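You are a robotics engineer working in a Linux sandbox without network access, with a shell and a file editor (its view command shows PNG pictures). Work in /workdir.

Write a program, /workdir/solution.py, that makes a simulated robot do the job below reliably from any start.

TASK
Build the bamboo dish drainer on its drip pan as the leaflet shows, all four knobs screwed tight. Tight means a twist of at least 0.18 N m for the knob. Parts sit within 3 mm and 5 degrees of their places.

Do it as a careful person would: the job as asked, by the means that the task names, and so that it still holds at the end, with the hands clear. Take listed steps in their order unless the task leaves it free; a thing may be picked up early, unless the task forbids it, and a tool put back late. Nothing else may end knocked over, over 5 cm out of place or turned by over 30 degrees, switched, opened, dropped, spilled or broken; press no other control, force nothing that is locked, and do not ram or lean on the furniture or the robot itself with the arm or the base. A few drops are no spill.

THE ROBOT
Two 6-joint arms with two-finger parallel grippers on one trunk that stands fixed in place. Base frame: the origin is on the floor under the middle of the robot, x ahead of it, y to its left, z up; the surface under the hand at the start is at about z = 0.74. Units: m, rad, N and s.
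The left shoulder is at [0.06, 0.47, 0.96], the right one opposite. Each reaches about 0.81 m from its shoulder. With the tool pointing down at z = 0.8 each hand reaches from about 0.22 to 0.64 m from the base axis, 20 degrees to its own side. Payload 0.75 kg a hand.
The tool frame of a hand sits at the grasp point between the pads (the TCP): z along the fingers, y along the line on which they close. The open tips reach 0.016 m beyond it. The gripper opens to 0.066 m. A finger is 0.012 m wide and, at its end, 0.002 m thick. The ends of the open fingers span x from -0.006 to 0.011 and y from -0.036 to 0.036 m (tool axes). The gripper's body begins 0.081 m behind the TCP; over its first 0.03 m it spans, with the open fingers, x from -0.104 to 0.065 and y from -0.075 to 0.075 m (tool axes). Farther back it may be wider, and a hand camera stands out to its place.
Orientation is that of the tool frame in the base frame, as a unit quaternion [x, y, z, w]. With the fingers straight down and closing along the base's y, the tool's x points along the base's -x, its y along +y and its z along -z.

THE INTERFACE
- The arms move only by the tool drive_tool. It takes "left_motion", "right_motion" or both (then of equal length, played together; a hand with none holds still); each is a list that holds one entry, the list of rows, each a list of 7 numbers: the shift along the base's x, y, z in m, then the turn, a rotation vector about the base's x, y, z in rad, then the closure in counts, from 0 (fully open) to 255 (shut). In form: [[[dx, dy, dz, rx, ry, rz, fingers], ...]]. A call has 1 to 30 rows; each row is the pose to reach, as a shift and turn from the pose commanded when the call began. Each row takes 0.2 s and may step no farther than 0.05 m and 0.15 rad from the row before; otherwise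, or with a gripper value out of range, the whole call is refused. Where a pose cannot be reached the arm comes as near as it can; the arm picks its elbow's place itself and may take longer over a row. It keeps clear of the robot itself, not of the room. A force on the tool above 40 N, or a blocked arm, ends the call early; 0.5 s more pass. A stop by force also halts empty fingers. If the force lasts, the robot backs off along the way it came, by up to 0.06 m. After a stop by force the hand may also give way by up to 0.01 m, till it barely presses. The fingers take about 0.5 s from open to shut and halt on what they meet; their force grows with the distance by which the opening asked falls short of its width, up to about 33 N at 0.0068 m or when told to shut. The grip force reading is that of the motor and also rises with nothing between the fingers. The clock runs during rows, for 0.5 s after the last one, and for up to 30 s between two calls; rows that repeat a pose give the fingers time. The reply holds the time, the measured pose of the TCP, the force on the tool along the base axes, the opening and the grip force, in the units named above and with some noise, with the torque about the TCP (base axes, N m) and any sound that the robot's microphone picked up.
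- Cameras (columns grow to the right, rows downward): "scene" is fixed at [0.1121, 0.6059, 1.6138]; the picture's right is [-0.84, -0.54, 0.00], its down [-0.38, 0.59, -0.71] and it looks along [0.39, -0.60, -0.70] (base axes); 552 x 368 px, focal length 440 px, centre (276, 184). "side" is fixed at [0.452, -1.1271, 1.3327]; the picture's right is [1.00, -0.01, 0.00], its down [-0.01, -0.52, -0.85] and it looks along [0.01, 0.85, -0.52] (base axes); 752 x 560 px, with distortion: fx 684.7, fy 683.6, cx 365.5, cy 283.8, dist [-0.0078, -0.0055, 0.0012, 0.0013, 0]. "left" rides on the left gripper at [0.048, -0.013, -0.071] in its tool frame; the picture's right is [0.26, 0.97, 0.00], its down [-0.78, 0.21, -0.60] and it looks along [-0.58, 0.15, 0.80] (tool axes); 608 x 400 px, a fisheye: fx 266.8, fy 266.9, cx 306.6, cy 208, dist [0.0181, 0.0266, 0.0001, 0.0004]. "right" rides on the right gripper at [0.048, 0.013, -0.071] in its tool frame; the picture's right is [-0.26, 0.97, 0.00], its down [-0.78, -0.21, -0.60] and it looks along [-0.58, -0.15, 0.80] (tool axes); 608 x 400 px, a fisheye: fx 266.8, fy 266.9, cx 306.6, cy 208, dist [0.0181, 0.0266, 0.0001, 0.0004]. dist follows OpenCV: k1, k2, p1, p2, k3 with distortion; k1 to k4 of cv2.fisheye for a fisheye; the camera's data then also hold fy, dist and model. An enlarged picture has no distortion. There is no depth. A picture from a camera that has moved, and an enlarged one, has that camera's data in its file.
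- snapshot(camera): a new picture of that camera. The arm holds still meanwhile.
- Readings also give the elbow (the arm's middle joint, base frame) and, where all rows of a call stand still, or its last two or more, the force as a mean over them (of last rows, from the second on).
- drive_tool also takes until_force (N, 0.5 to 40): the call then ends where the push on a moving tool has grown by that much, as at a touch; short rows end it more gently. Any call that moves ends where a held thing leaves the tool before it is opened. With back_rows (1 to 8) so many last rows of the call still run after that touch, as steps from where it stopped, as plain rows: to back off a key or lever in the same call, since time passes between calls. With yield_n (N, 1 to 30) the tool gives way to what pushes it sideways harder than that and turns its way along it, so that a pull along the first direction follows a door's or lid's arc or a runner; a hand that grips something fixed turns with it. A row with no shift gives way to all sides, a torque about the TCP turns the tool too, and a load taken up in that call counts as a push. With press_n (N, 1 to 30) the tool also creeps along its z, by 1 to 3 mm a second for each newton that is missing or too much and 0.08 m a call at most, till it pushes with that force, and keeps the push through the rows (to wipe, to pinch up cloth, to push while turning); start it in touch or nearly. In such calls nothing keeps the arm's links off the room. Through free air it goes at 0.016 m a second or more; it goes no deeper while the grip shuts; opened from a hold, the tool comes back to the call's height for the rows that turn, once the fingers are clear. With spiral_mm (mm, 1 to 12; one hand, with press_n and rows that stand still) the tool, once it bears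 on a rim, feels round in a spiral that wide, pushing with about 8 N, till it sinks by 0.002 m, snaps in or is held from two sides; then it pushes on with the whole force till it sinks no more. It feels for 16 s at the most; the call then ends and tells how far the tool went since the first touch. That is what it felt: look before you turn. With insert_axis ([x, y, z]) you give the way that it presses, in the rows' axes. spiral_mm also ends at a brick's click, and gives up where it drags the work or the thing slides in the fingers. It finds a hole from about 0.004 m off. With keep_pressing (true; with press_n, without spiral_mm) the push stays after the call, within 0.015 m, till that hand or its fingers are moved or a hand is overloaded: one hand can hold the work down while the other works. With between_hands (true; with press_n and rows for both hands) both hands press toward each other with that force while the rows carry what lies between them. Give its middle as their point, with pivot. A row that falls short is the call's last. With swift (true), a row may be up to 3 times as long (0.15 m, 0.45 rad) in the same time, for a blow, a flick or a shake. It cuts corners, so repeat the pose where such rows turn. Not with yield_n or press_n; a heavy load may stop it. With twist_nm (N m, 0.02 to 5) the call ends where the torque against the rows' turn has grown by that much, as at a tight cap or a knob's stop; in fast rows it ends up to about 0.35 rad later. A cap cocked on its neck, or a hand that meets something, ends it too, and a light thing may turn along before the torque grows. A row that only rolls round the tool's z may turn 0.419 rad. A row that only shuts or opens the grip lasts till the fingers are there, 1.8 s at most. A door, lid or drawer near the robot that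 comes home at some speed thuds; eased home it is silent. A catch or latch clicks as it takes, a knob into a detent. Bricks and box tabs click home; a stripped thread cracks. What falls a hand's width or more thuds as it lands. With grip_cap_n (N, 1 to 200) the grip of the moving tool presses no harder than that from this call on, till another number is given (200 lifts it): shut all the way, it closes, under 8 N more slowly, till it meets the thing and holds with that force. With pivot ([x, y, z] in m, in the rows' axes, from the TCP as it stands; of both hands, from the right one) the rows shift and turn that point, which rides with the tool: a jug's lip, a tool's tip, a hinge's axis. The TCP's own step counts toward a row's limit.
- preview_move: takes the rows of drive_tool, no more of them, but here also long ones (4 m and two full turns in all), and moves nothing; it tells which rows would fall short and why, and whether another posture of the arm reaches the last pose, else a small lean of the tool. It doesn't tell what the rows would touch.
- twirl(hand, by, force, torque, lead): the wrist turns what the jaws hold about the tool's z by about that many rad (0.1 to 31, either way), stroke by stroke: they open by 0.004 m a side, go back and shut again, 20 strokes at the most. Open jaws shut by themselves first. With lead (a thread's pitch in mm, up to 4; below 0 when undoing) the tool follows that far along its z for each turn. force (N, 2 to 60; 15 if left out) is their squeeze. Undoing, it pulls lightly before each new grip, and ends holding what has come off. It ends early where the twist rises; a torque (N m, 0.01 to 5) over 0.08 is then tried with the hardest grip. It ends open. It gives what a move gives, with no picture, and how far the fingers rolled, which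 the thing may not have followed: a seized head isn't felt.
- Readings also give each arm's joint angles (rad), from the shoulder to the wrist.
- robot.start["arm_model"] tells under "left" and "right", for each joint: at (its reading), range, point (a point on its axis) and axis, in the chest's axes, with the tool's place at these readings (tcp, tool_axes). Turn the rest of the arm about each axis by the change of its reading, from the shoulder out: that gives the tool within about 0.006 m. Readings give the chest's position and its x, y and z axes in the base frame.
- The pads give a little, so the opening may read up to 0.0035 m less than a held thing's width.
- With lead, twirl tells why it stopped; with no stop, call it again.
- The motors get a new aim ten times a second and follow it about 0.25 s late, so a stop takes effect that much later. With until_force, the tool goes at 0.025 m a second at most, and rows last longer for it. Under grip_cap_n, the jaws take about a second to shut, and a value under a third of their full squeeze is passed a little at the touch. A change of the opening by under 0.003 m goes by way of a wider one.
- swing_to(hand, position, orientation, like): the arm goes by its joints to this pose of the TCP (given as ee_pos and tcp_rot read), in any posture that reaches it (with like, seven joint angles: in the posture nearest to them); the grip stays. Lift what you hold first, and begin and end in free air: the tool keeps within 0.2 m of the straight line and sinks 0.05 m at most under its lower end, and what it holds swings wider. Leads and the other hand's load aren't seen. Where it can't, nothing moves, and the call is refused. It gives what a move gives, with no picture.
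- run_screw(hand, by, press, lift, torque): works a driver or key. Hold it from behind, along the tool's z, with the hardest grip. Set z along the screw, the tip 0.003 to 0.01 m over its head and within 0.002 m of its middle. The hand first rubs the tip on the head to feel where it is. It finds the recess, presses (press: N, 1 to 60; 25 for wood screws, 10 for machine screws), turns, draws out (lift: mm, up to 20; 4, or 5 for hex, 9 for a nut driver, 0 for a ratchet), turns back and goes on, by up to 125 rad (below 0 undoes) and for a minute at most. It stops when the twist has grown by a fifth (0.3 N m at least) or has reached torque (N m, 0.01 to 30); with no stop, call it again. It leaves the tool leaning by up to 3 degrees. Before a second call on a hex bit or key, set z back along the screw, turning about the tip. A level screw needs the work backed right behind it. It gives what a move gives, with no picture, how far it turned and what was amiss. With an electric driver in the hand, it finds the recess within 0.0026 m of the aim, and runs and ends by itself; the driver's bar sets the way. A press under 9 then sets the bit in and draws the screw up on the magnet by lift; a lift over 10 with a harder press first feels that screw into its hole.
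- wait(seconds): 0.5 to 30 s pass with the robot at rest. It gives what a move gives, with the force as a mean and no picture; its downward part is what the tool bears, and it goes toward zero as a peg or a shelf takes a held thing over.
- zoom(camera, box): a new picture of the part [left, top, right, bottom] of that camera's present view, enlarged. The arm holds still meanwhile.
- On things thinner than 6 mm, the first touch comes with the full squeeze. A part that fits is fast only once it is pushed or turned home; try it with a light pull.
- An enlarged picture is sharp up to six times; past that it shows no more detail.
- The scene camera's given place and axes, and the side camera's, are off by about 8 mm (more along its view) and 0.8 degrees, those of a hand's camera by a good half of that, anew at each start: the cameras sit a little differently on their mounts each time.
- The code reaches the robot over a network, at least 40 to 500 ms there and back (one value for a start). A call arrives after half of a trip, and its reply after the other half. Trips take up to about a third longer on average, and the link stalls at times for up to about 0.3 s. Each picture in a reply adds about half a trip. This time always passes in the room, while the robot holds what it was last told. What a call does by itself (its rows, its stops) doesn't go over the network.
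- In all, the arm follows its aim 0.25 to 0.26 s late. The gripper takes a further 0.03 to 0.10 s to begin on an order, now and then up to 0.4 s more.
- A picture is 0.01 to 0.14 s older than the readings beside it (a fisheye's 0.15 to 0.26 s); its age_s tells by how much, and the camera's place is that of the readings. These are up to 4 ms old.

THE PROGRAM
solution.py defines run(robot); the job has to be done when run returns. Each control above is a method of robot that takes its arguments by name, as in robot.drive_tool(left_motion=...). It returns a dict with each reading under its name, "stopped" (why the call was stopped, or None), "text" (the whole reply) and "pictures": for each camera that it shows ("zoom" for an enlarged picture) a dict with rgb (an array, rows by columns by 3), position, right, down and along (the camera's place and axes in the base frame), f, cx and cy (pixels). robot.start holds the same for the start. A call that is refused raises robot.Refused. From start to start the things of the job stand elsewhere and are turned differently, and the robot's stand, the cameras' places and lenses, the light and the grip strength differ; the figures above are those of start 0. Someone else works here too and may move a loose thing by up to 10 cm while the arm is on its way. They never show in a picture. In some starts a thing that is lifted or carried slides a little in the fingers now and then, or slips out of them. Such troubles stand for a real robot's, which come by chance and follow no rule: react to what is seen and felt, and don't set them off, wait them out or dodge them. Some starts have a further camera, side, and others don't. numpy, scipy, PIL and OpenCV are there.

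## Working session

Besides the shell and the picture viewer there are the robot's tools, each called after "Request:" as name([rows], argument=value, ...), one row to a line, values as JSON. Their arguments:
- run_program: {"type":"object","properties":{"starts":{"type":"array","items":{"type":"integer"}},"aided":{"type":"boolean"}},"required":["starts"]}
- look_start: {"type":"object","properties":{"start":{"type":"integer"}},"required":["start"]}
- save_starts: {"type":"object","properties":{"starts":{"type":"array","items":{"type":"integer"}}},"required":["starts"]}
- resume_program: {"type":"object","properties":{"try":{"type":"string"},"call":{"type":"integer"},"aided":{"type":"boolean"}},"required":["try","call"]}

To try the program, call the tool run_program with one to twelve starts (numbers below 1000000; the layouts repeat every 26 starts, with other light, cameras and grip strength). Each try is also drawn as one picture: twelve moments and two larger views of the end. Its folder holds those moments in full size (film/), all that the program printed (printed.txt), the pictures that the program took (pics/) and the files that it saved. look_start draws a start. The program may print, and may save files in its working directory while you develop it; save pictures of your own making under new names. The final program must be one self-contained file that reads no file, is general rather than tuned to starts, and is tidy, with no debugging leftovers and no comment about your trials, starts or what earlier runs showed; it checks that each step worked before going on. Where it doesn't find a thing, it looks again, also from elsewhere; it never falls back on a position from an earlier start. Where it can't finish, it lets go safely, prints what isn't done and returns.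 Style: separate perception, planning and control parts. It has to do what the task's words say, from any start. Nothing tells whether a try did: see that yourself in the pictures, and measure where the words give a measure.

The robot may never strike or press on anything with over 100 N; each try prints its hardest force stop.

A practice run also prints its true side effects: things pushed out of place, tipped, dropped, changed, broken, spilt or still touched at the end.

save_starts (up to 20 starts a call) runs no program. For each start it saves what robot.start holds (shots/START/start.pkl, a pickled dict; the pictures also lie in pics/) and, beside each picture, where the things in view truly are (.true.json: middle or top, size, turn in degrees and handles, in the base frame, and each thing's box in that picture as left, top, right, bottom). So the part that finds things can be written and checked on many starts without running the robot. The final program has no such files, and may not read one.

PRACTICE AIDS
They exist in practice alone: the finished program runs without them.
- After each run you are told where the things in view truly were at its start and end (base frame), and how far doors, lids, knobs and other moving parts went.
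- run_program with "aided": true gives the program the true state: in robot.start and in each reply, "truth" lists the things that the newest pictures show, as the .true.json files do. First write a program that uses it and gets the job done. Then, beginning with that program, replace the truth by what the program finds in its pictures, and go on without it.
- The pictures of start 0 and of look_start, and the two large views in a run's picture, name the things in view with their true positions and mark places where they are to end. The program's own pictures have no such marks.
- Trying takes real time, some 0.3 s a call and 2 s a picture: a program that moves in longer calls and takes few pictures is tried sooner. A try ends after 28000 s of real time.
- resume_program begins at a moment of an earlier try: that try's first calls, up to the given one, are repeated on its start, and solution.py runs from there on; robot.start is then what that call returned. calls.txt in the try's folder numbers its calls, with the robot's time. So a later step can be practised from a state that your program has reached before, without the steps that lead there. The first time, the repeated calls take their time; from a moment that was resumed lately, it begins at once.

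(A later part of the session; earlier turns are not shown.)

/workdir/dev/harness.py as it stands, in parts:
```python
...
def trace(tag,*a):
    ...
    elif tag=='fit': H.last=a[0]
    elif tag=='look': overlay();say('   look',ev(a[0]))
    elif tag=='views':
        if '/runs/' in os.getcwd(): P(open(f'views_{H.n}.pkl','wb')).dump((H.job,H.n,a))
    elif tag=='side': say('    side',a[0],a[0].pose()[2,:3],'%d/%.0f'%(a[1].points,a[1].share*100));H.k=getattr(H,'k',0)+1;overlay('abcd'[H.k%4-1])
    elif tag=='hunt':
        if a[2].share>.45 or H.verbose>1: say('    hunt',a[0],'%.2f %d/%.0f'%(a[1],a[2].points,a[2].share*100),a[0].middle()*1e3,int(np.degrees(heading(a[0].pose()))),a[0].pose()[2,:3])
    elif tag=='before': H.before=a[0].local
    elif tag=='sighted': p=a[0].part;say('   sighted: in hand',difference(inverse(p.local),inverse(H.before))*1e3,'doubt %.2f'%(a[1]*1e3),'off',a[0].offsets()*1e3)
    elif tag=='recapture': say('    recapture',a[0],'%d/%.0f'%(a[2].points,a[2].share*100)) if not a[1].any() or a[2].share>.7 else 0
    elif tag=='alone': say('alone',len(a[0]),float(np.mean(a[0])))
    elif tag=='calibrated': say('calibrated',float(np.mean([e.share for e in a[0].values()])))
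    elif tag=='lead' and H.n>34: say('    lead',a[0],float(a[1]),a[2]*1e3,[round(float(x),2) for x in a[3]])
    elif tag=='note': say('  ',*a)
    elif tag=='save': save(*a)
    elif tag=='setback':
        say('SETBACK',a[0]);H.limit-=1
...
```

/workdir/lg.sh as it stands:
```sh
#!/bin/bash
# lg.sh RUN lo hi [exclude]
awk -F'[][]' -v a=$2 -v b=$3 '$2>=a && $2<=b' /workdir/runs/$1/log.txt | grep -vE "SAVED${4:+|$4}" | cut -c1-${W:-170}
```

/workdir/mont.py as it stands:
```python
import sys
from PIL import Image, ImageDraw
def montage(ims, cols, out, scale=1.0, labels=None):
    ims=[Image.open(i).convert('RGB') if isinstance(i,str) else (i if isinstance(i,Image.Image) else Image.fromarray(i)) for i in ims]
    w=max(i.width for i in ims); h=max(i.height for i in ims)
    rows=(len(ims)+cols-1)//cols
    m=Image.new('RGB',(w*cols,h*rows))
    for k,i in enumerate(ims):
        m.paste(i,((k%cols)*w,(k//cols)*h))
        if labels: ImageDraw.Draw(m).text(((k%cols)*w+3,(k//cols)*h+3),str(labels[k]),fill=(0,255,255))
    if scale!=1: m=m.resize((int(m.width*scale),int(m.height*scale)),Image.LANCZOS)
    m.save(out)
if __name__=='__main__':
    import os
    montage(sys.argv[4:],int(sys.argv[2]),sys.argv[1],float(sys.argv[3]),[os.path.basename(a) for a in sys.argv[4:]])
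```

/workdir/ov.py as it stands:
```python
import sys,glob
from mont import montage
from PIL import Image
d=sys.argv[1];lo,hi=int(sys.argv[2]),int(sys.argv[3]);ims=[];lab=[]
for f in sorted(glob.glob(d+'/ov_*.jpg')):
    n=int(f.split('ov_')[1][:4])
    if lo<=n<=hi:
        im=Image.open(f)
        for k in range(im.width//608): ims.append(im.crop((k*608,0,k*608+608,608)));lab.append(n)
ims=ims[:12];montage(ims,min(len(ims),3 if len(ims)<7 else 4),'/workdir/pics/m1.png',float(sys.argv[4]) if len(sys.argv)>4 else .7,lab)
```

View /workdir/pics/m1.png

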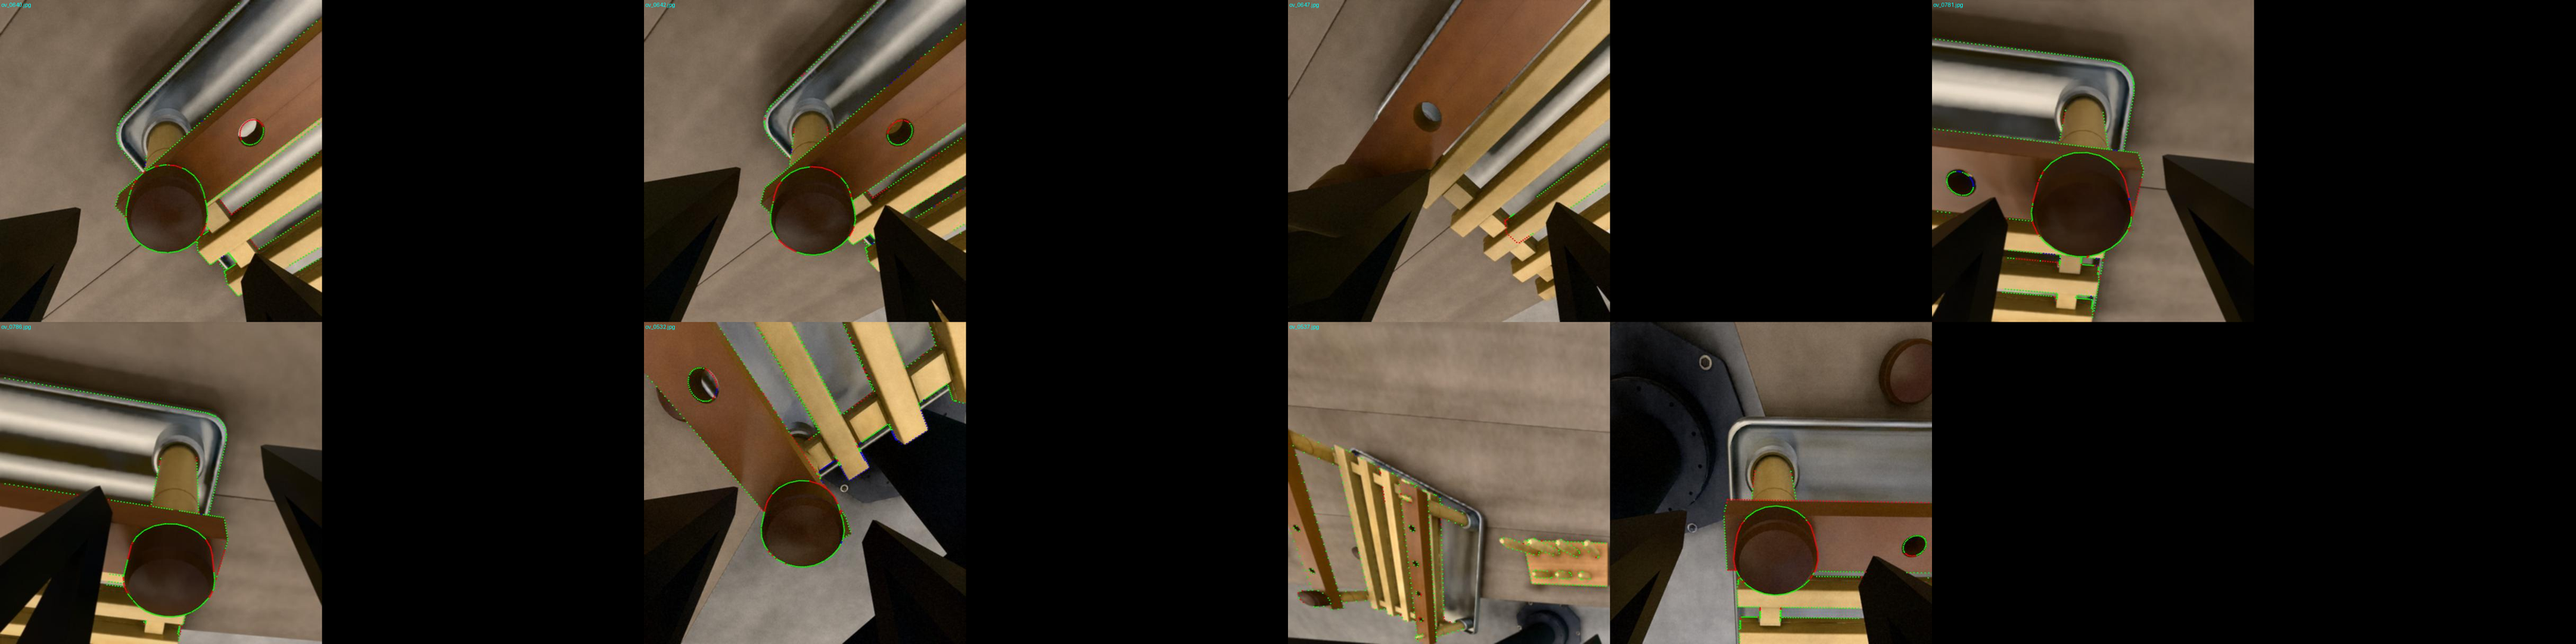

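```bash
cd /workdir; W=135; export W; ./lg.sh 030_start5 1004 1042 "recapt" | sed 's/ pa:[^ ]*//; s/ sl:[^ ]*//g; s/sighted: in hand/S/'; echo; ./lg.sh 030_start5 785 823 "recapt|look" | sed 's/sighted: in hand/S/'
```

```text
[1007]    look ra:299/55e7 kn:68/35e33 pe:99/90
[1007]    S [0.6 0.2 0.1 -5.2 1.0 0.4] doubt 1.11 off [-2.5 2.4 35.8]
[1011]    look ra:199/79e36 fr:13/39 kn:48/44e25 pe:98/85
[1011]    S [-1.3 -0.6 1.6 2.3 -7.1 19.4] doubt 1.07 off [2.7 0.1 22.6]
[1015]    look ra:152/73 fr:29/93 kn:69/31e21 pe:102/80
[1015]    S [0.2 0.1 -0.0 0.0 -0.2 -2.4] doubt 0.43 off [-1.8 -1.8 15.7]
[1017]    lowered to 17.5 [0.8 -1.8 16.9] [3.6 10.7 0.1]
[1018]    lowered to 16.5 [0.2 -0.2 17.0] [2.7 8.6 -0.8]
[1019]    lowered to 10 [-0.1 -0.8 10.2] [3.2 7.2 0.6]
[1020]    lowered to 4.25 [0.2 0.5 10.9] [1.0 1.5 1.4]
[1022]    look ra:137/60 fr:27/92 kn:66/45e41 pe:103/94
[1022]    S [0.7 0.3 -1.9 1.3 7.5 3.8] doubt 0.48 off [-0.1 -0.1 12.9]
[1026]    look ra:201/88 fr:12/23 kn:50/39e21 pe:90/91
[1026]    S [-0.0 -0.1 0.0 -1.3 0.8 -0.1] doubt 0.47 off [-1.4 1.3 27.6]
[1028]    lowered to 17.5 [0.9 -0.3 15.9] [-0.7 -1.8 1.9]
[1029]    lowered to 16.5 [-0.4 -1.5 14.9] [-1.8 -7.4 0.3]
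[1030]    lowered to 16 [-0.4 -1.2 15.2] [-2.7 -8.6 -1.0]
[1031]    lowered to 15.5 [-0.3 0.7 15.4] [-3.3 -10.3 0.3]
[1032]    lowered to 15 [0.2 -0.6 14.6] [-0.6 -2.1 -0.5]
[1033]    lowered to 10 [0.4 0.8 11.8] [0.4 1.4 3.4]
[1034]    lowered to 4.25 [1.8 2.0 11.5] [-1.9 -0.6 6.9]
[1036]    look ra:171/85e47 fr:13/54 kn:45/61 pe:102/91
[1036]    S [-0.4 0.0 -0.5 4.1 -28.3 -5.6] doubt 0.61 off [1.0 0.9 11.6]
[1040]    look ra:143/53 fr:31/78 kn:67/55 pe:100/87
[1040]    S [-0.1 0.2 -0.2 -0.9 6.0 -2.1] doubt 0.43 off [-0.8 -3.1 7.7]
[1042]    lowered to 17.5 [0.3 -0.2 17.8] [2.2 8.8 -2.1]

[786]    lowered to 15.5 [0.2 -1.9 16.7] [-9.0 5.7 -1.6]
[787]    lowered to 14.5 [1.3 -0.6 16.2] [-0.2 0.4 0.4]
[788]    lowered to 14 [-1.1 0.7 11.0] [6.0 -3.8 0.1]
[789]    lowered to 13.5 [-1.2 0.5 12.6] [-6.0 2.9 -2.3]
[790]    lowered to 13 [-0.7 0.3 13.1] [-5.7 4.1 0.4]
[791]    lowered to 8 [1.4 -0.8 10.2] [4.9 -3.3 8.7]
[792]    lowered to 3.5 [1.2 -0.7 9.6] [5.8 -3.1 10.5]
[794]    S [-0.4 -0.7 0.8 -2.4 3.8 -9.2] doubt 0.33 off [0.6 0.5 8.9]
[798]    S [0.9 0.1 -0.1 0.2 22.3 1.3] doubt 0.27 off [-3.9 0.2 12.4]
[800]    lowered to 15.5 [-1.2 0.0 10.8] [10.5 -6.6 0.1]
[801]    lowered to 14.5 [-0.4 0.2 15.6] [-2.1 2.5 -1.9]
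[802]    lowered to 8 [0.5 -0.5 11.5] [8.8 -4.4 5.2]
[803]    lowered to 3.5 [1.6 -0.9 11.1] [4.4 -1.3 9.7]
[805]    S [-0.1 0.6 -0.3 3.9 -6.7 11.0] doubt 0.26 off [3.1 -1.5 11.4]
[809]    S [-0.0 -0.2 -0.1 2.1 -0.7 2.9] doubt 0.22 off [-1.0 1.3 11.1]
[811]    lowered to 15.5 [0.8 1.7 14.5] [5.0 -3.9 -0.3]
[812]    lowered to 14.5 [0.7 -1.4 14.2] [4.3 -2.9 0.2]
[813]    lowered to 14 [-1.6 0.2 14.7] [2.7 -2.3 -2.3]
[814]    lowered to 13.5 [0.4 -0.6 14.7] [-3.7 1.1 -1.4]
[815]    lowered to 13 [0.7 -1.0 14.1] [5.8 -3.9 -0.6]
[816]    lowered to 8 [-0.8 0.4 6.9] [11.7 -6.2 0.1]
[817]    lowered to 3.5 [0.1 0.4 6.6] [6.1 -4.4 5.6]
[819]    S [1.2 0.6 1.7 -7.4 -2.7 14.5] doubt 0.48 off [-0.3 -1.3 4.9]
[823]    seated knob [-0.1 0.1 6.8] [6.4 -7.9]
[823] OP screw knob (0.54,0.18,56) left t 1350 real 1447 cpu 136
```

```bash
cd /workdir; python3 ov.py runs/030_start5 1012 1040 0.55
```

```text
(no output)
```

View /workdir/pics/m1.png

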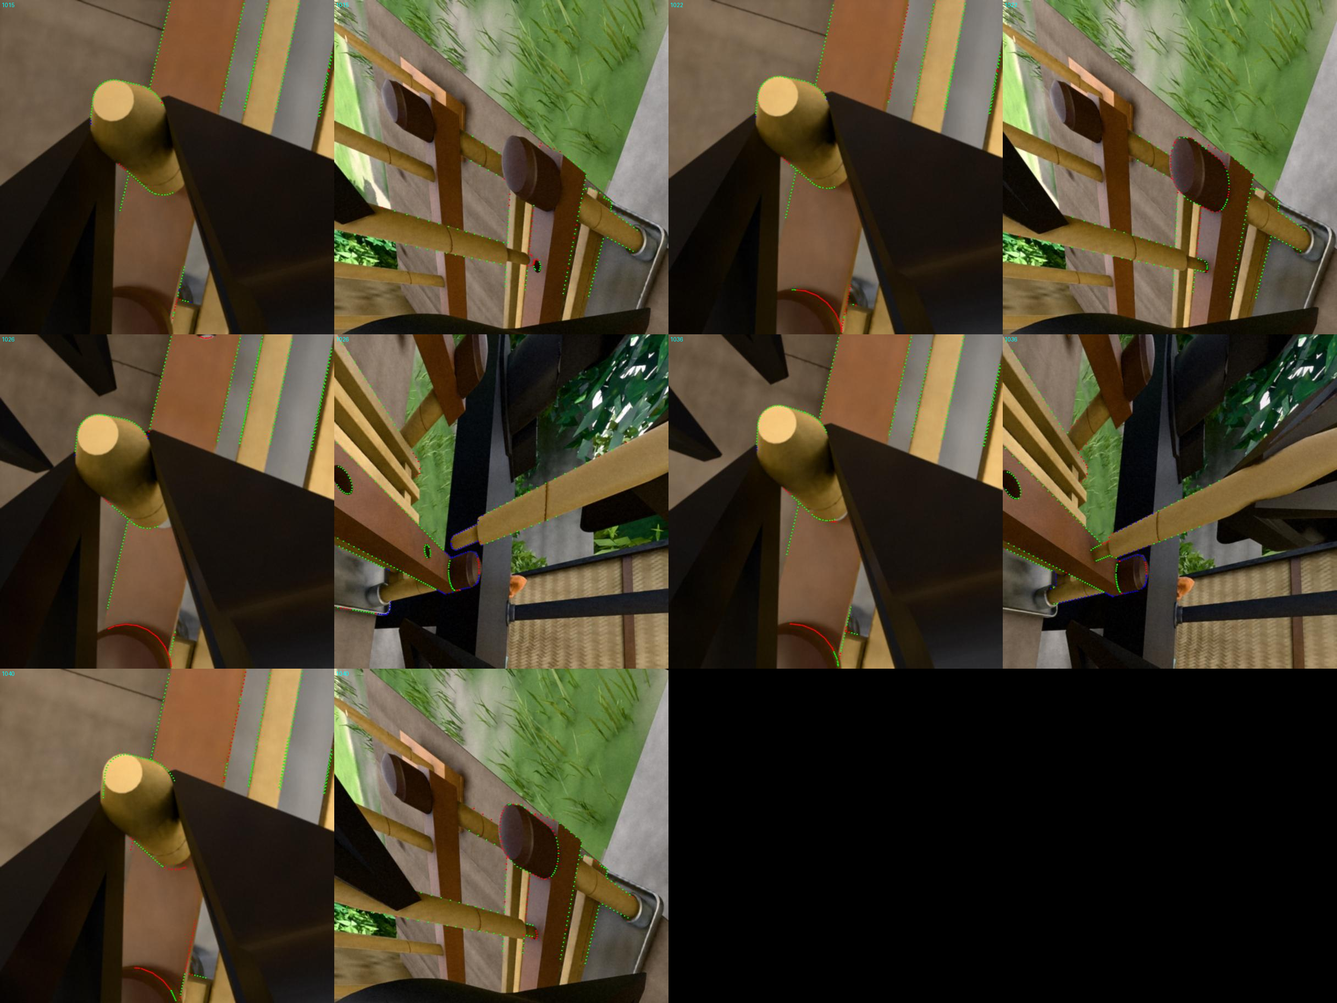

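```bash
cd /workdir; grep -h "lowered to 3.5 " runs/02[6-9]*/log.txt runs/030*/log.txt | awk '{printf "%s %s %s| ", $5,$6,$7}'; echo; cat src/b_kit.py | sed -n 55,113p; W=135 ./lg.sh 030_start0 530 604 "recapt|look|lowered to (2|3)" | sed 's/sighted: in hand/S/'
```

```text
[0.3 -0.3 5.8]| [0.9 -0.6 5.9]| [-0.1 0.0 6.5]| [-0.3 0.3 5.6]| [0.7 -0.5 5.5]| [-0.1 -0.1 5.2]| [0.4 -0.3 4.0]| [0.1 0.4 5.4]| [0.2 0.6 5.6]| [0.1 0.1 5.6]| [0.3 0.4 6.2]| [-0.3 0.4 6.1]| [0.3 -0.1 6.2]| [-0.2 0.2 6.5]| [0.1 -1.6 5.8]| [-0.2 -0.7 6.3]| [0.1 -0.1 6.2]| [-0.0 0.5 6.1]| [1.1 -0.3 5.9]| [0.8 0.5 5.8]| [0.8 0.1 4.3]| [1.2 -0.7 9.6]| [1.6 -0.9 11.1]| [0.1 0.4 6.6]| [0.3 0.0 6.6]| 

def slat_solids():
    spans = ((-133, -121.6), (-108.4, 108.4), (121.6, 133))
    return [Solid(box((-133, 133), (-6, 6), (SLAT_NOTCH, 15.3)) + box((-132.3, 132.3), (-5.3, 5.3), (16,)), "bamboo")] + [
        Solid(box((low, high), (-6, 6), (1.5, SLAT_NOTCH)) + box((low + 1.5, high - 1.5), (-5, 5), (0,)), "bamboo")
        for low, high in spans]


def rail_solids(peg_holes):
    holes = [(x, 4.0) for x in peg_holes] + [(-SOCKET_X, 3.4), (SOCKET_X, 3.4)]
    return [Solid(box((-133, 133), (-11, 11), (0, RAIL_TOP)), "rail")] + [
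        Solid(lathe([(r, z - 0.02), (r, z + 0.02)], x, sides=16), "hole") for x, r in holes for z in (0, RAIL_TOP)]


def peg_solids(height):
    return [Solid(lathe([(6.5, TENON), (6.5, height - 12), (3, height)]), "bamboo"),
            Solid(lathe([(3, 0), (3.9, 1), (3.9, TENON)], sides=16), "bamboo")]


PAN = Kind("drip pan", pan_solids())
BLOCK = Kind("peg block", [Solid(box((-85, 85), (-40, 40), (0, 20)), "block")])
FRAME = Kind("end frame", frame_solids(), (90,))
SLAT = Kind("slat", slat_solids(), (0, 90, 180))
LONG_RAIL = Kind("four-peg rail", rail_solids(LONG_PEG_HOLES), (0, 90))
SHORT_RAIL = Kind("three-peg rail", rail_solids(SHORT_PEG_HOLES), (0, 90))
KNOB = Kind("knob", [Solid(lathe([(13.9, 0), (13.9, 12), (11.8, 15)]), "knob")], (0, 90, 180), is_round=True)
LONG_PEG = Kind("long peg", peg_solids(113), (90,), is_round=True)
SHORT_PEG = Kind("short peg", peg_solids(78), (90,), is_round=True)
RAILS, PEGS = (LONG_RAIL, SHORT_RAIL), (LONG_PEG, SHORT_PEG)

LOOSE_KINDS = [PAN, BLOCK, LONG_RAIL, SHORT_RAIL] + 2 * [FRAME] + 5 * [SLAT] + 4 * [KNOB]
PEGS_IN_BLOCK = ([(LONG_PEG, shift(np.array([x, 21, 7]) * MM)) for x in (-63, -21, 21, 63)]
                 + [(SHORT_PEG, shift(np.array([x, -21, 7]) * MM)) for x in (-42, 0, 42)])


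class Seat:
    """A part's place on the pan. Its key points meet the bearing parts when it is still entry above that place."""

    def __init__(self, kind, bearer, place, entry, keys=(0,), yaw=0.0):
        self.kind, self.bearer, self.entry = kind, bearer, entry * MM
        self.local = shift(np.array(place) * MM) @ turn(Z, yaw)
        self.keys = np.outer(keys, X) * MM

    def nearest(self, local):
        """Of the poses that a part can have in this seat, the one most like this pose on the pan."""
        return max(self.local @ self.kind.spins, key=lambda ideal: np.trace(inverse(ideal) @ local))


# The pan is the same both ways round. Its y axis, and so the side of the long pegs, is taken to point this way.
FAR_SIDE = np.array([1, -0.3, 0])
DECK = PAN_FLOOR + POST_TOP + RAIL_TOP
LEAFLET = [
    [Seat(FRAME, PAN, (x, 0, PAN_FLOOR), 26 - PAN_FLOOR, SIDES, np.pi / 2) for x in ENDS],
    [Seat(SLAT, FRAME, (0, k * SLAT_PITCH, PAN_FLOOR + BAR_TOP - SLAT_NOTCH), 12, ENDS) for k in range(-2, 3)],
    [Seat(kind, FRAME, (0, y, DECK - RAIL_TOP), STUD_TOP - POST_TOP, ENDS) for kind, y in zip((SHORT_RAIL, LONG_RAIL), SIDES)],
    [Seat(KNOB, FRAME, (x, y, DECK), STUD_TOP - POST_TOP - RAIL_TOP) for x in ENDS for y in SIDES],
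    [Seat(LONG_PEG, LONG_RAIL, (x, SOCKET_Y, DECK - TENON), TENON) for x in LONG_PEG_HOLES],
    [Seat(SHORT_PEG, SHORT_RAIL, (x, -SOCKET_Y, DECK - TENON), TENON) for x in SHORT_PEG_HOLES],
]
[530]    S [0.1 -0.2 -0.1 18.1 1.8 0.2] doubt 0.31 off [-3.4 3.3 37.5 -1.1 3.3 38.0]
[538]    lowered to 16.12 [0.5 -0.2 19.8 -0.5 -0.2 17.6] [3.5 1.8 1.8]
[539]    lowered to 10.25 [2.1 -0.1 16.9 -0.2 -0.1 14.0] [1.7 -0.2 3.7]
[541]    S [-0.4 0.0 0.5 5.2 -49.7 1.0] doubt 0.42 off [2.0 -0.5 25.4 0.7 -0.0 11.2]
[545]    S [-0.3 -0.2 0.0 6.0 -2.6 2.0] doubt 0.31 off [0.9 0.8 32.6 -0.8 0.8 32.4]
[553]    lowered to 16.12 [2.6 3.6 27.1 2.3 3.6 23.9] [3.8 1.4 12.1]
[555]    S [0.4 -0.1 -0.4 -5.4 11.5 0.3] doubt 0.53 off [2.6 3.3 25.5 2.3 3.3 24.9]
[559]    S [0.1 0.1 -0.2 1.6 -4.5 1.1] doubt 0.29 off [-2.4 -1.3 27.8 -2.4 -1.2 29.8]
[563]    lowered to 16.12 [2.2 -1.0 16.2 -1.8 -1.0 15.2] [5.3 1.2 1.5]
[564]    lowered to 10.25 [2.6 -0.3 14.5 -1.5 -0.2 13.6] [3.0 0.7 1.5]
[565]    lowered to 4.375 [3.3 0.1 9.2 -0.3 0.2 7.4] [1.9 0.4 3.2]
[566]    lowered to -1.5 [4.3 1.2 10.3 0.6 1.3 6.3] [0.9 -1.0 15.5]
[568]    S [-0.9 -0.1 1.0 4.9 -88.1 -9.1] doubt 0.43 off [1.9 -1.5 25.2 0.5 -0.2 1.1]
[572]    S [-1.2 0.2 0.3 -23.2 -16.1 3.2] doubt 0.28 off [-4.5 -4.4 26.0 -4.2 -4.3 25.7]
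[580]    lowered to 16.12 [1.9 3.7 27.2 1.3 3.8 23.2] [2.4 1.1 15.1]
[582]    S [0.9 -0.3 -0.3 9.2 14.7 -2.9] doubt 0.53 off [1.5 5.3 24.8 1.2 5.3 24.3]
[586]    S [0.6 -0.0 -0.8 5.3 -7.4 0.3] doubt 0.27 off [-1.5 -1.6 25.5 -3.1 -1.6 27.4]
[594]    lowered to 16.12 [0.4 0.8 20.1 0.9 0.8 19.6] [1.9 -0.7 2.3]
[595]    lowered to 10.25 [0.4 0.7 12.1 0.9 0.7 11.7] [0.8 0.6 1.2]
[596]    lowered to 4.375 [0.6 0.4 4.9 1.3 0.4 4.6] [1.0 0.2 2.8]
[597]    lowered to -1.5 [0.3 0.2 1.1 0.6 0.2 0.2] [2.9 1.6 6.9]
[599]    S [-0.4 0.1 0.1 6.3 4.3 1.1] doubt 0.43 off [0.2 -0.3 0.2 0.1 -0.3 0.3]
[603]    seated four-peg rail [0.1 -0.1 0.0 0.0 -0.1 0.2] [-0.1 0.5]
```

```bash
cd /workdir; cat > dev/y1.py <<'E'
import re,glob,sys,numpy as np
R=[]
for f in sorted(sum([glob.glob(f'/workdir/runs/{a}*/log.txt') for a in sys.argv[1:]],[])):
    cur=None;last=None
    for l in open(f):
        if 'sighted' in l:
            v=np.array(re.findall(r'off \[(.*)\]',l)[0].split(),float)
            if cur is not None and len(v)==6 and len(cur)>2: R.append((f[14:25],l.split()[0],cur,max(v[2],v[5])))
            cur=None;last=v
        elif 'SAVED lined' in l: cur=[last]
        elif 'lowered' in l and cur is not None: cur.append(np.array(re.findall(r'\[([^]]*)\] \[',l[8:])[0].split(),float))
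Y=[]
for f,n,c,z in R:
    c=np.array(c);d=c[:,3:5]-c[:,:2];k=abs(d).sum(0).argmax();y=d[:,k];Y.append((y[0],y[1],y[min(3,len(y)-1)],z))
    if z>5 or abs(y).max()>2.6: print(f,n,y.round(1),z)
Y=np.array(Y);print(len(Y),'rms',np.sqrt((Y[:,:3]**2).mean(0)),'fails',(Y[:,3]>5).sum())
E
python3 dev/y1.py 029 030
```

```text
029_start12 [172] [-0.5  1.4  1.6  1.7  0.1  0.9  0.2 -0.7] 20.5
029_start19 [358] [-1.3 -0.3 -0.3 -0.3  0.1  0.1  0.1 -0.6 -0.4] 5.4
029_start19 [382] [-0.4 -0.5 -1.1 -2.1 -2.8] 13.3
029_start19 [406] [-0.6  0.3 -1.1 -0.4 -0.6] 6.7
029_start19 [427] [-1.3  0.8  0.5  0.2  0.6  0.5  0.8 -0.1 -1. ] 6.7
029_start19 [452] [ 0.5 -0.4 -0.6 -1.3 -1.2 -0.8] 7.0
029_start19 [462] [-2.  -0.5 -1.2 -1.2] 11.6
029_start19 [477] [ 0.4 -0.5 -0.6 -0.7 -0.4 -0.5 -1.8 -1.2 -1.3] 6.9
029_start19 [615] [ 4.1 -0.4  0.2  0.2  0.  -0.7 -1.4] 5.3
029_start19 [630] [-0.1 -1.9 -1.7 -1.9 -3.5 -2.6 -1.9 -2.4 -2.6] 0.6
029_start19 [666] [ 1.8  0.7  0.6  0.6  0.   0.2 -0.2 -0.4 -0.8] 5.2
029_start3/ [183] [ 0.5  0.2 -0.2  0.7 -0.4 -0.5  0.6  1.8] 20.0
029_start8/ [220] [-0.3  0.3 -0.5  0.  -0.1 -0.3 -0.8] 5.2
029_start8/ [230] [0.2 2.7 2.5 2.1] 9.9
029_start8/ [245] [ 0.  -2.8 -2.6 -3.3 -2.3 -2.3 -1.8 -1.8 -1.9] 5.3
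029_start8/ [458] [-1.7  2.5  1.2  3.1  2.2  1.3  0.9  1.4  0.9] -1.2
029_start8/ [538] [-0.4 -0.9 -0.9 -0.2 -0.4 -0.8 -1.2] 27.5
029_start8/ [552] [-1.2  0.1  0.3  0.3  0.2  1.4  1.2  0.5] 24.6
029_start8/ [603] [-0.1 -2.1 -1.  -1.5 -1.  -1.7 -2.  -2.5] 22.1
029_start8/ [621] [-0.8  1.6  1.2  0.8  1.2  0.8  1.2  1.5] 24.9
029_start8/ [674] [-0.1 -1.7 -1.8 -1.3 -1.2 -0.7 -0.2 -0.9 -2. ] 5.2
030_start0/ [237] [ 0.1  0.5 -0.5 -0.8 -0.7 -0.3  0. ] 18.1
030_start0/ [291] [ 1.4 -1.3 -1.3 -0.3] 11.8
030_start0/ [306] [ 1.6 -0.9 -1.  -1.  -1.  -1.1 -2.3 -1.4 -1.2] 9.1
030_start0/ [541] [ 2.3 -1.1 -1.  -2.1 -2.  -2.1 -2.5 -1.  -2.3] 25.4
030_start0/ [555] [-1.7  0.3  0.3 -0.5 -0.5  0.1 -0.6 -0.3] 25.5
030_start0/ [568] [ 0.  -1.  -3.2 -4.  -4.1 -3.6 -3.7] 25.2
030_start0/ [582] [ 0.3  0.2  0.2  0.5 -1.4 -1.2 -2.1 -0.6] 24.8
030_start18 [385] [-1.4  3.3  3.2  3.2  1.5  2. ] 1.8
030_start5/ [140] [ 1.5 -1.6 -1.6 -2.2 -2.8 -0.9 -1.2 -0.7 -0.6 -0.4 -0.9] -0.5
030_start5/ [229] [ 0.5 -1.6 -0.4 -0.7] 9.7
030_start5/ [389] [ 0.3  0.1  0.2  0.2 -0.2 -0.5 -0.2 -0.5 -0.6] 12.2
030_start5/ [402] [-0.1 -1.4 -2.7 -2.1 -1.9 -2.2 -2.8] 0.3
030_start7/ [286] [-1.  -3.  -2.  -2.2 -2.3 -1.8 -2.1] 0.2
111 rms [1.04403065 1.11444245 1.22489198] fails 28
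```

```bash
cd /workdir; sed -n 330,517p src/f_grasps.py; grep -n "THREAD" src/*.py
```

```text
    """Roomy solids for what will stand on the pan by the time that a kind of part is due."""
    seats, margin = LEAFLET[0] + LEAFLET[2] * kind.is_round, box((-12, 12), (-12, 12), (0, 0))
    return [(Solid(seat.kind.bounds / MM + margin, "table"), station @ seat.local) for seat in seats]


def clearing_router(scene, part, sweep):
    """Routes a part out of the pan's way to where it is easily picked up, and if it can out of the pan's later way."""
    tray = Solid(box((-165, 165), (-135, 135), (0, 2)), "steel")
    rack = rack_before(part.kind, sweep[-1] if len(sweep) else scene.pan.pose())
    relief = Relief(scene.solids([part]) + scene.fixtures + [(tray, frame) for frame in sweep] + rack)
    goals, grasps = table_spots(scene, relief, part.kind, 300), GRASPS[part.kind]
    awkward = np.minimum(unfit_to_seat(part.kind, grasps), REGRASP_COST)
    fetching = np.min([grasp_costs(hand, relief, goals, grasps) + awkward for hand in scene.linkages], (0, 2, 3))
    points = transform(goals, part.kind.cloud[::4])
    in_strip = ((points[..., 0] < scene.table[0, 0] + 0.27) & (abs(points[..., 1]) < 0.25)).any(1)
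    sides = [np.sign(each.middle()[1]) for each in scene.located() if each.kind is part.kind is KNOB and each is not part]
    crowded = np.sign(goals[:, 1, 3]) * sum(sides) > 0
    return Router(scene, part, goals, fetching + in_strip + crowded + length(goals[:, :3, 3] - part.middle()), False)


def best_pick(routers):
    """Of several parts' routers the one with the cheapest way, with its first hold; None where there is no way."""
    for regrasping, lenient in ((False, False), (True, False), (False, True)):
        ranked = []
        for router in routers:
            if regrasping:
                router.allow_regrasps()
            ranked.append((*router.pick(lenient), router))
            if regrasping and ranked[-1][0] < 2 * HANDOVER_COST:
                break
        cost, hold, router = min(ranked, key=lambda item: item[0], default=(np.inf, None, None))
        if np.isfinite(cost):
            return router, hold
    return None


# ======================================================================================
# Planning: where the pan should stand
# ======================================================================================

# How far from its shoulder a hand reaches pointing straight down, and how far out the table's friction acts on the pan.
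UPRIGHT_REACH, FRICTION_RADIUS = 0.578, 0.125


@dataclass
class Slide:
    """A move of the pan over the table: the hold on it, and its poses on the way."""
    hold: Hold
    sweep: np.ndarray

    def blockers(self, scene):
        return [part for part, blocks in obstructions(scene, self.sweep[None]).items() if blocks[0]]


def pan_grasps(scene):
    """Ways to hold the pan: by its rim, by a socket or by a rail."""
    grasps, tilts = [], range(-48, 49, 12)
    for side in (-1, 1):
        for x in range(-75, 76, 25):
            grasps += grasps_at((x, side * 107.5, 10), np.eye(4), 4, 4, tilts)
        for y in range(-50, 51, 25):
            grasps += grasps_at((side * 137.5, y, 10), turn(Z, np.pi / 2), 4, 4, tilts)
    for x, y, facing in itertools.product(ENDS, SIDES, KNOB.spins):
        grasps += grasps_at((x, y, 21), facing, 6, 30, (0, 20, 36), 0.3)
    for rail, x in itertools.product(scene.parts, range(-80, 81, 40)):
        if rail.seat and rail.kind in RAILS:
            grasps += grasps_at((x, rail.local[1, 3] / MM, DECK - 7), np.eye(4), 7, 22, tilts)
    return Grasps(np.eye(4)[None], grasps)


def clear_on_pan(scene, local, grasps):
    """The tool's poses in the pan's frame for the grasps on a part there, and which of them have room."""
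    relief = Relief([(solid, part.pose()) for part in scene.group(scene.pan) for solid in part.kind.solids][5:])
    tools = local @ grasps.tools
    return tools, np.array([hand_is_clear(relief, scene.pan.pose() @ spins, width)
                            for spins, width in zip(tools, grasps.widths)])


def work_costs(scene, stations, seats, parts):
    """Roughly what it costs to fill each of the seats with the pan at each of the stations."""
    result = np.full((len(seats), len(stations)), np.inf)
    for linkage, kind in itertools.product(scene.linkages, {seat.kind for seat in seats}):
        grasps = GRASPS[kind]
        fetching = np.full(len(grasps.costs), HANDOVER_COST + 0.8)
        for part in (part for part in parts if part.kind is kind):
            relief = Relief(scene.solids([part]))
            fetching = np.minimum(fetching, grasp_costs(linkage, relief, part.pose()[None], grasps)[0].min(1))
        base = (fetching + grasps.costs / 2)[:, None] + unfit_to_seat(kind, grasps) + np.zeros(len(kind.spins))
        for row, seat in zip(result, seats):
            if seat.kind is kind:
                tools, clear = clear_on_pan(scene, seat.local, grasps)
                clear &= np.isfinite(base) & (tools[..., 2, 2] < -0.3)
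                costs = strain(linkage, stations[:, None] @ tools[clear], -0.04) + base[clear]
                np.minimum(row, costs.min(1, initial=np.inf), out=row)
    return result


def touches_pan(frames, part, margin):
    """For a stack of the pan's poses, whether it comes within the margin of the part."""
    points = transform(inverse(frames), transform(part.pose(), part.kind.cloud[::3]))
    return (abs(points[..., :2]) < PAN.high[:2] + margin).all(-1).any(-1)


def strays(scene):
    """Loose parts that lie on or against the pan, or on other parts."""
    return [part for part in scene.parts if part.kind in GRASPS and part.parent in (None, scene.pan) and not part.seat
            and (elevation(part.kind, part.pose()) > 0.005 or touches_pan(scene.pan.pose(), part, 0))]


def claim_seats(scene):
    """A loose part that is found sitting in a vacant seat has that seat."""
    for part in strays(scene):
        local = inverse(scene.pan.pose()) @ part.pose()
        for seat in itertools.chain(*LEAFLET):
            is_vacant = seat.kind is part.kind and all(each.seat is not seat for each in scene.parts)
            if is_vacant and Fitting(scene, part, seat, seat.nearest(local)).is_home():
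                scene.put(part, scene.pan, part.pose(), lying(0.001, 0.01), seat=seat)


def picking_tools(scene, part, ignored=()):
    """The tool poses in which some hand can pick a part up."""
    relief, grasps = Relief(scene.solids([part, *ignored]) + scene.fixtures), GRASPS[part.kind]
    costs = np.min([grasp_costs(hand, relief, part.pose()[None], grasps)[0] for hand in scene.linkages], 0)
    return part.pose() @ grasps.tools[np.isfinite(costs)]


def hems_in(scene, stations, part):
    """For each of the pan's poses, whether the rack will leave no room to pick a part up by the time it is due."""
    here, tools = scene.pan.pose(), picking_tools(scene, part, scene.group(scene.pan))
    relief = Relief(rack_before(part.kind, here))
    result = np.full(len(stations), len(tools) > 0)
    for tool in tools:
        result[result] = ~hand_is_clear(relief, here @ inverse(stations[result]) @ tool, GRASPS[part.kind].widths[0])
    return result


def obstructions(scene, sweeps):
    """For each part that lies on the table, whether it is in the way of each of the pan's sweeps."""
    return {part: touches_pan(sweeps[:, 1:], part, 0.006).any(1) | touches_pan(sweeps[:, -1], part, 0.015)
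            | hems_in(scene, sweeps[:, -1], part) for part in scene.lying() if part.kind in GRASPS}


def knob_costs(scene, stations):
    """A cost for each knob still to be tightened that an upright hand can't reach at a station, or only just."""
    done = [part.seat for part in scene.parts if part.tight]
    studs = np.reshape([seat.local[:3, 3] for step in LEAFLET for seat in step if seat.kind is KNOB and seat not in done], (-1, 3))
    far = np.min([length(transform(stations, studs)[..., :2] - hand.base()[:2, 3]) for hand in scene.linkages], 0)
    return np.interp(far - UPRIGHT_REACH, (-0.02, -0.01, -0.003, 0, 0.1), (0, 0.3, 1.2, 10, 15)).sum(1)


def plan_slide(scene, seats, parts, home_yaw, immovable, forced):
    """The slide that best serves the seats and the knobs, or None where the pan had better stay or can't be moved."""
    here = scene.pan.pose()
    start = np.array([*here[:2, 3], home_yaw + wrap(heading(here) - home_yaw)])
    stations = []
    for yaw in home_yaw + np.radians(range(-15, 16, 3)):
        nearest = scene.table[0, 0] - 0.003 - transform(turn(Z, yaw), PAN.corners)[:, 0].min()
        stations += itertools.product(nearest + np.array([0, 0.03, 0.08]), np.arange(-0.21, 0.22, 0.015), [yaw])
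    stations = np.array([start] + stations)
    sweeps = flat_pose(*np.linspace(start, stations, 9).T)
    ways = length((stations - start) * (1, 1, FRICTION_RADIUS))
    usable = ~touches_pan(sweeps[:, 2:], scene.block, 0.015).any(1) & (ways > 0.012)
    usable[0] = True
    sweeps, moves, ways = sweeps[usable], stations[usable] - start, ways[usable]

    grasps = pan_grasps(scene)
    tools, clear = clear_on_pan(scene, np.eye(4), grasps)
    tools, widths, fees = tools[clear], grasps.widths[clear[:, 0]], grasps.costs[clear[:, 0]]
    x, y = ((here @ tools)[:, :2, 3] - start[:2]).T
    swivel = abs(moves @ np.array([y, -x, np.full(len(x), FRICTION_RADIUS ** 2)])) / FRICTION_RADIUS ** 2
    holding = np.stack([strain(linkage, sweeps[:, ::8, None] @ tools).max(1) + fees + 3 * swivel
                        for linkage in scene.linkages], 1)
    moving = SLIDE_COST + 2 * ways
    for part, blocks in obstructions(scene, sweeps).items():
        moving[blocks] += CLEARING_COST * (50 if part in immovable or not len(picking_tools(scene, part)) else 1)
    work = work_costs(scene, sweeps[:, -1], seats, parts)
    staying = knob_costs(scene, sweeps[:, -1]) + np.minimum(work, SLIDE_COST + HANDOVER_COST).sum(0)
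    staying += (sweeps[:, -1, 1, 3] / 0.09) ** 2
    moving[~np.isfinite(work).any(0) | (ways == 0)] = np.inf
    relief = Relief(scene.solids(scene.group(scene.pan) + [part for part in scene.lying() if part.kind in GRASPS]))
    for _ in range(300):
        cost, (station, hand, grasp) = least(holding + (moving + staying)[:, None, None], scene.pan.mishaps)
        if cost >= (np.inf if forced else staying[0]):
            break
        if hand_is_clear(relief, sweeps[station] @ tools[grasp], widths[grasp]).all():
            return Slide(Hold(scene.linkages[hand], tools[grasp], widths[grasp]), sweeps[station])
        holding[..., grasp] = np.inf
    return None
src/b_kit.py:10:RAIL_TOP, TENON, THREAD = 14.0, 13.0, 5.0
src/f_grasps.py:291:        return THREAD * MM * (self.part.kind is KNOB and not self.part.tight)
src/i_handling.py:227:        height = np.clip(fitting.offsets()[0, 2], 0, THREAD * MM)
```

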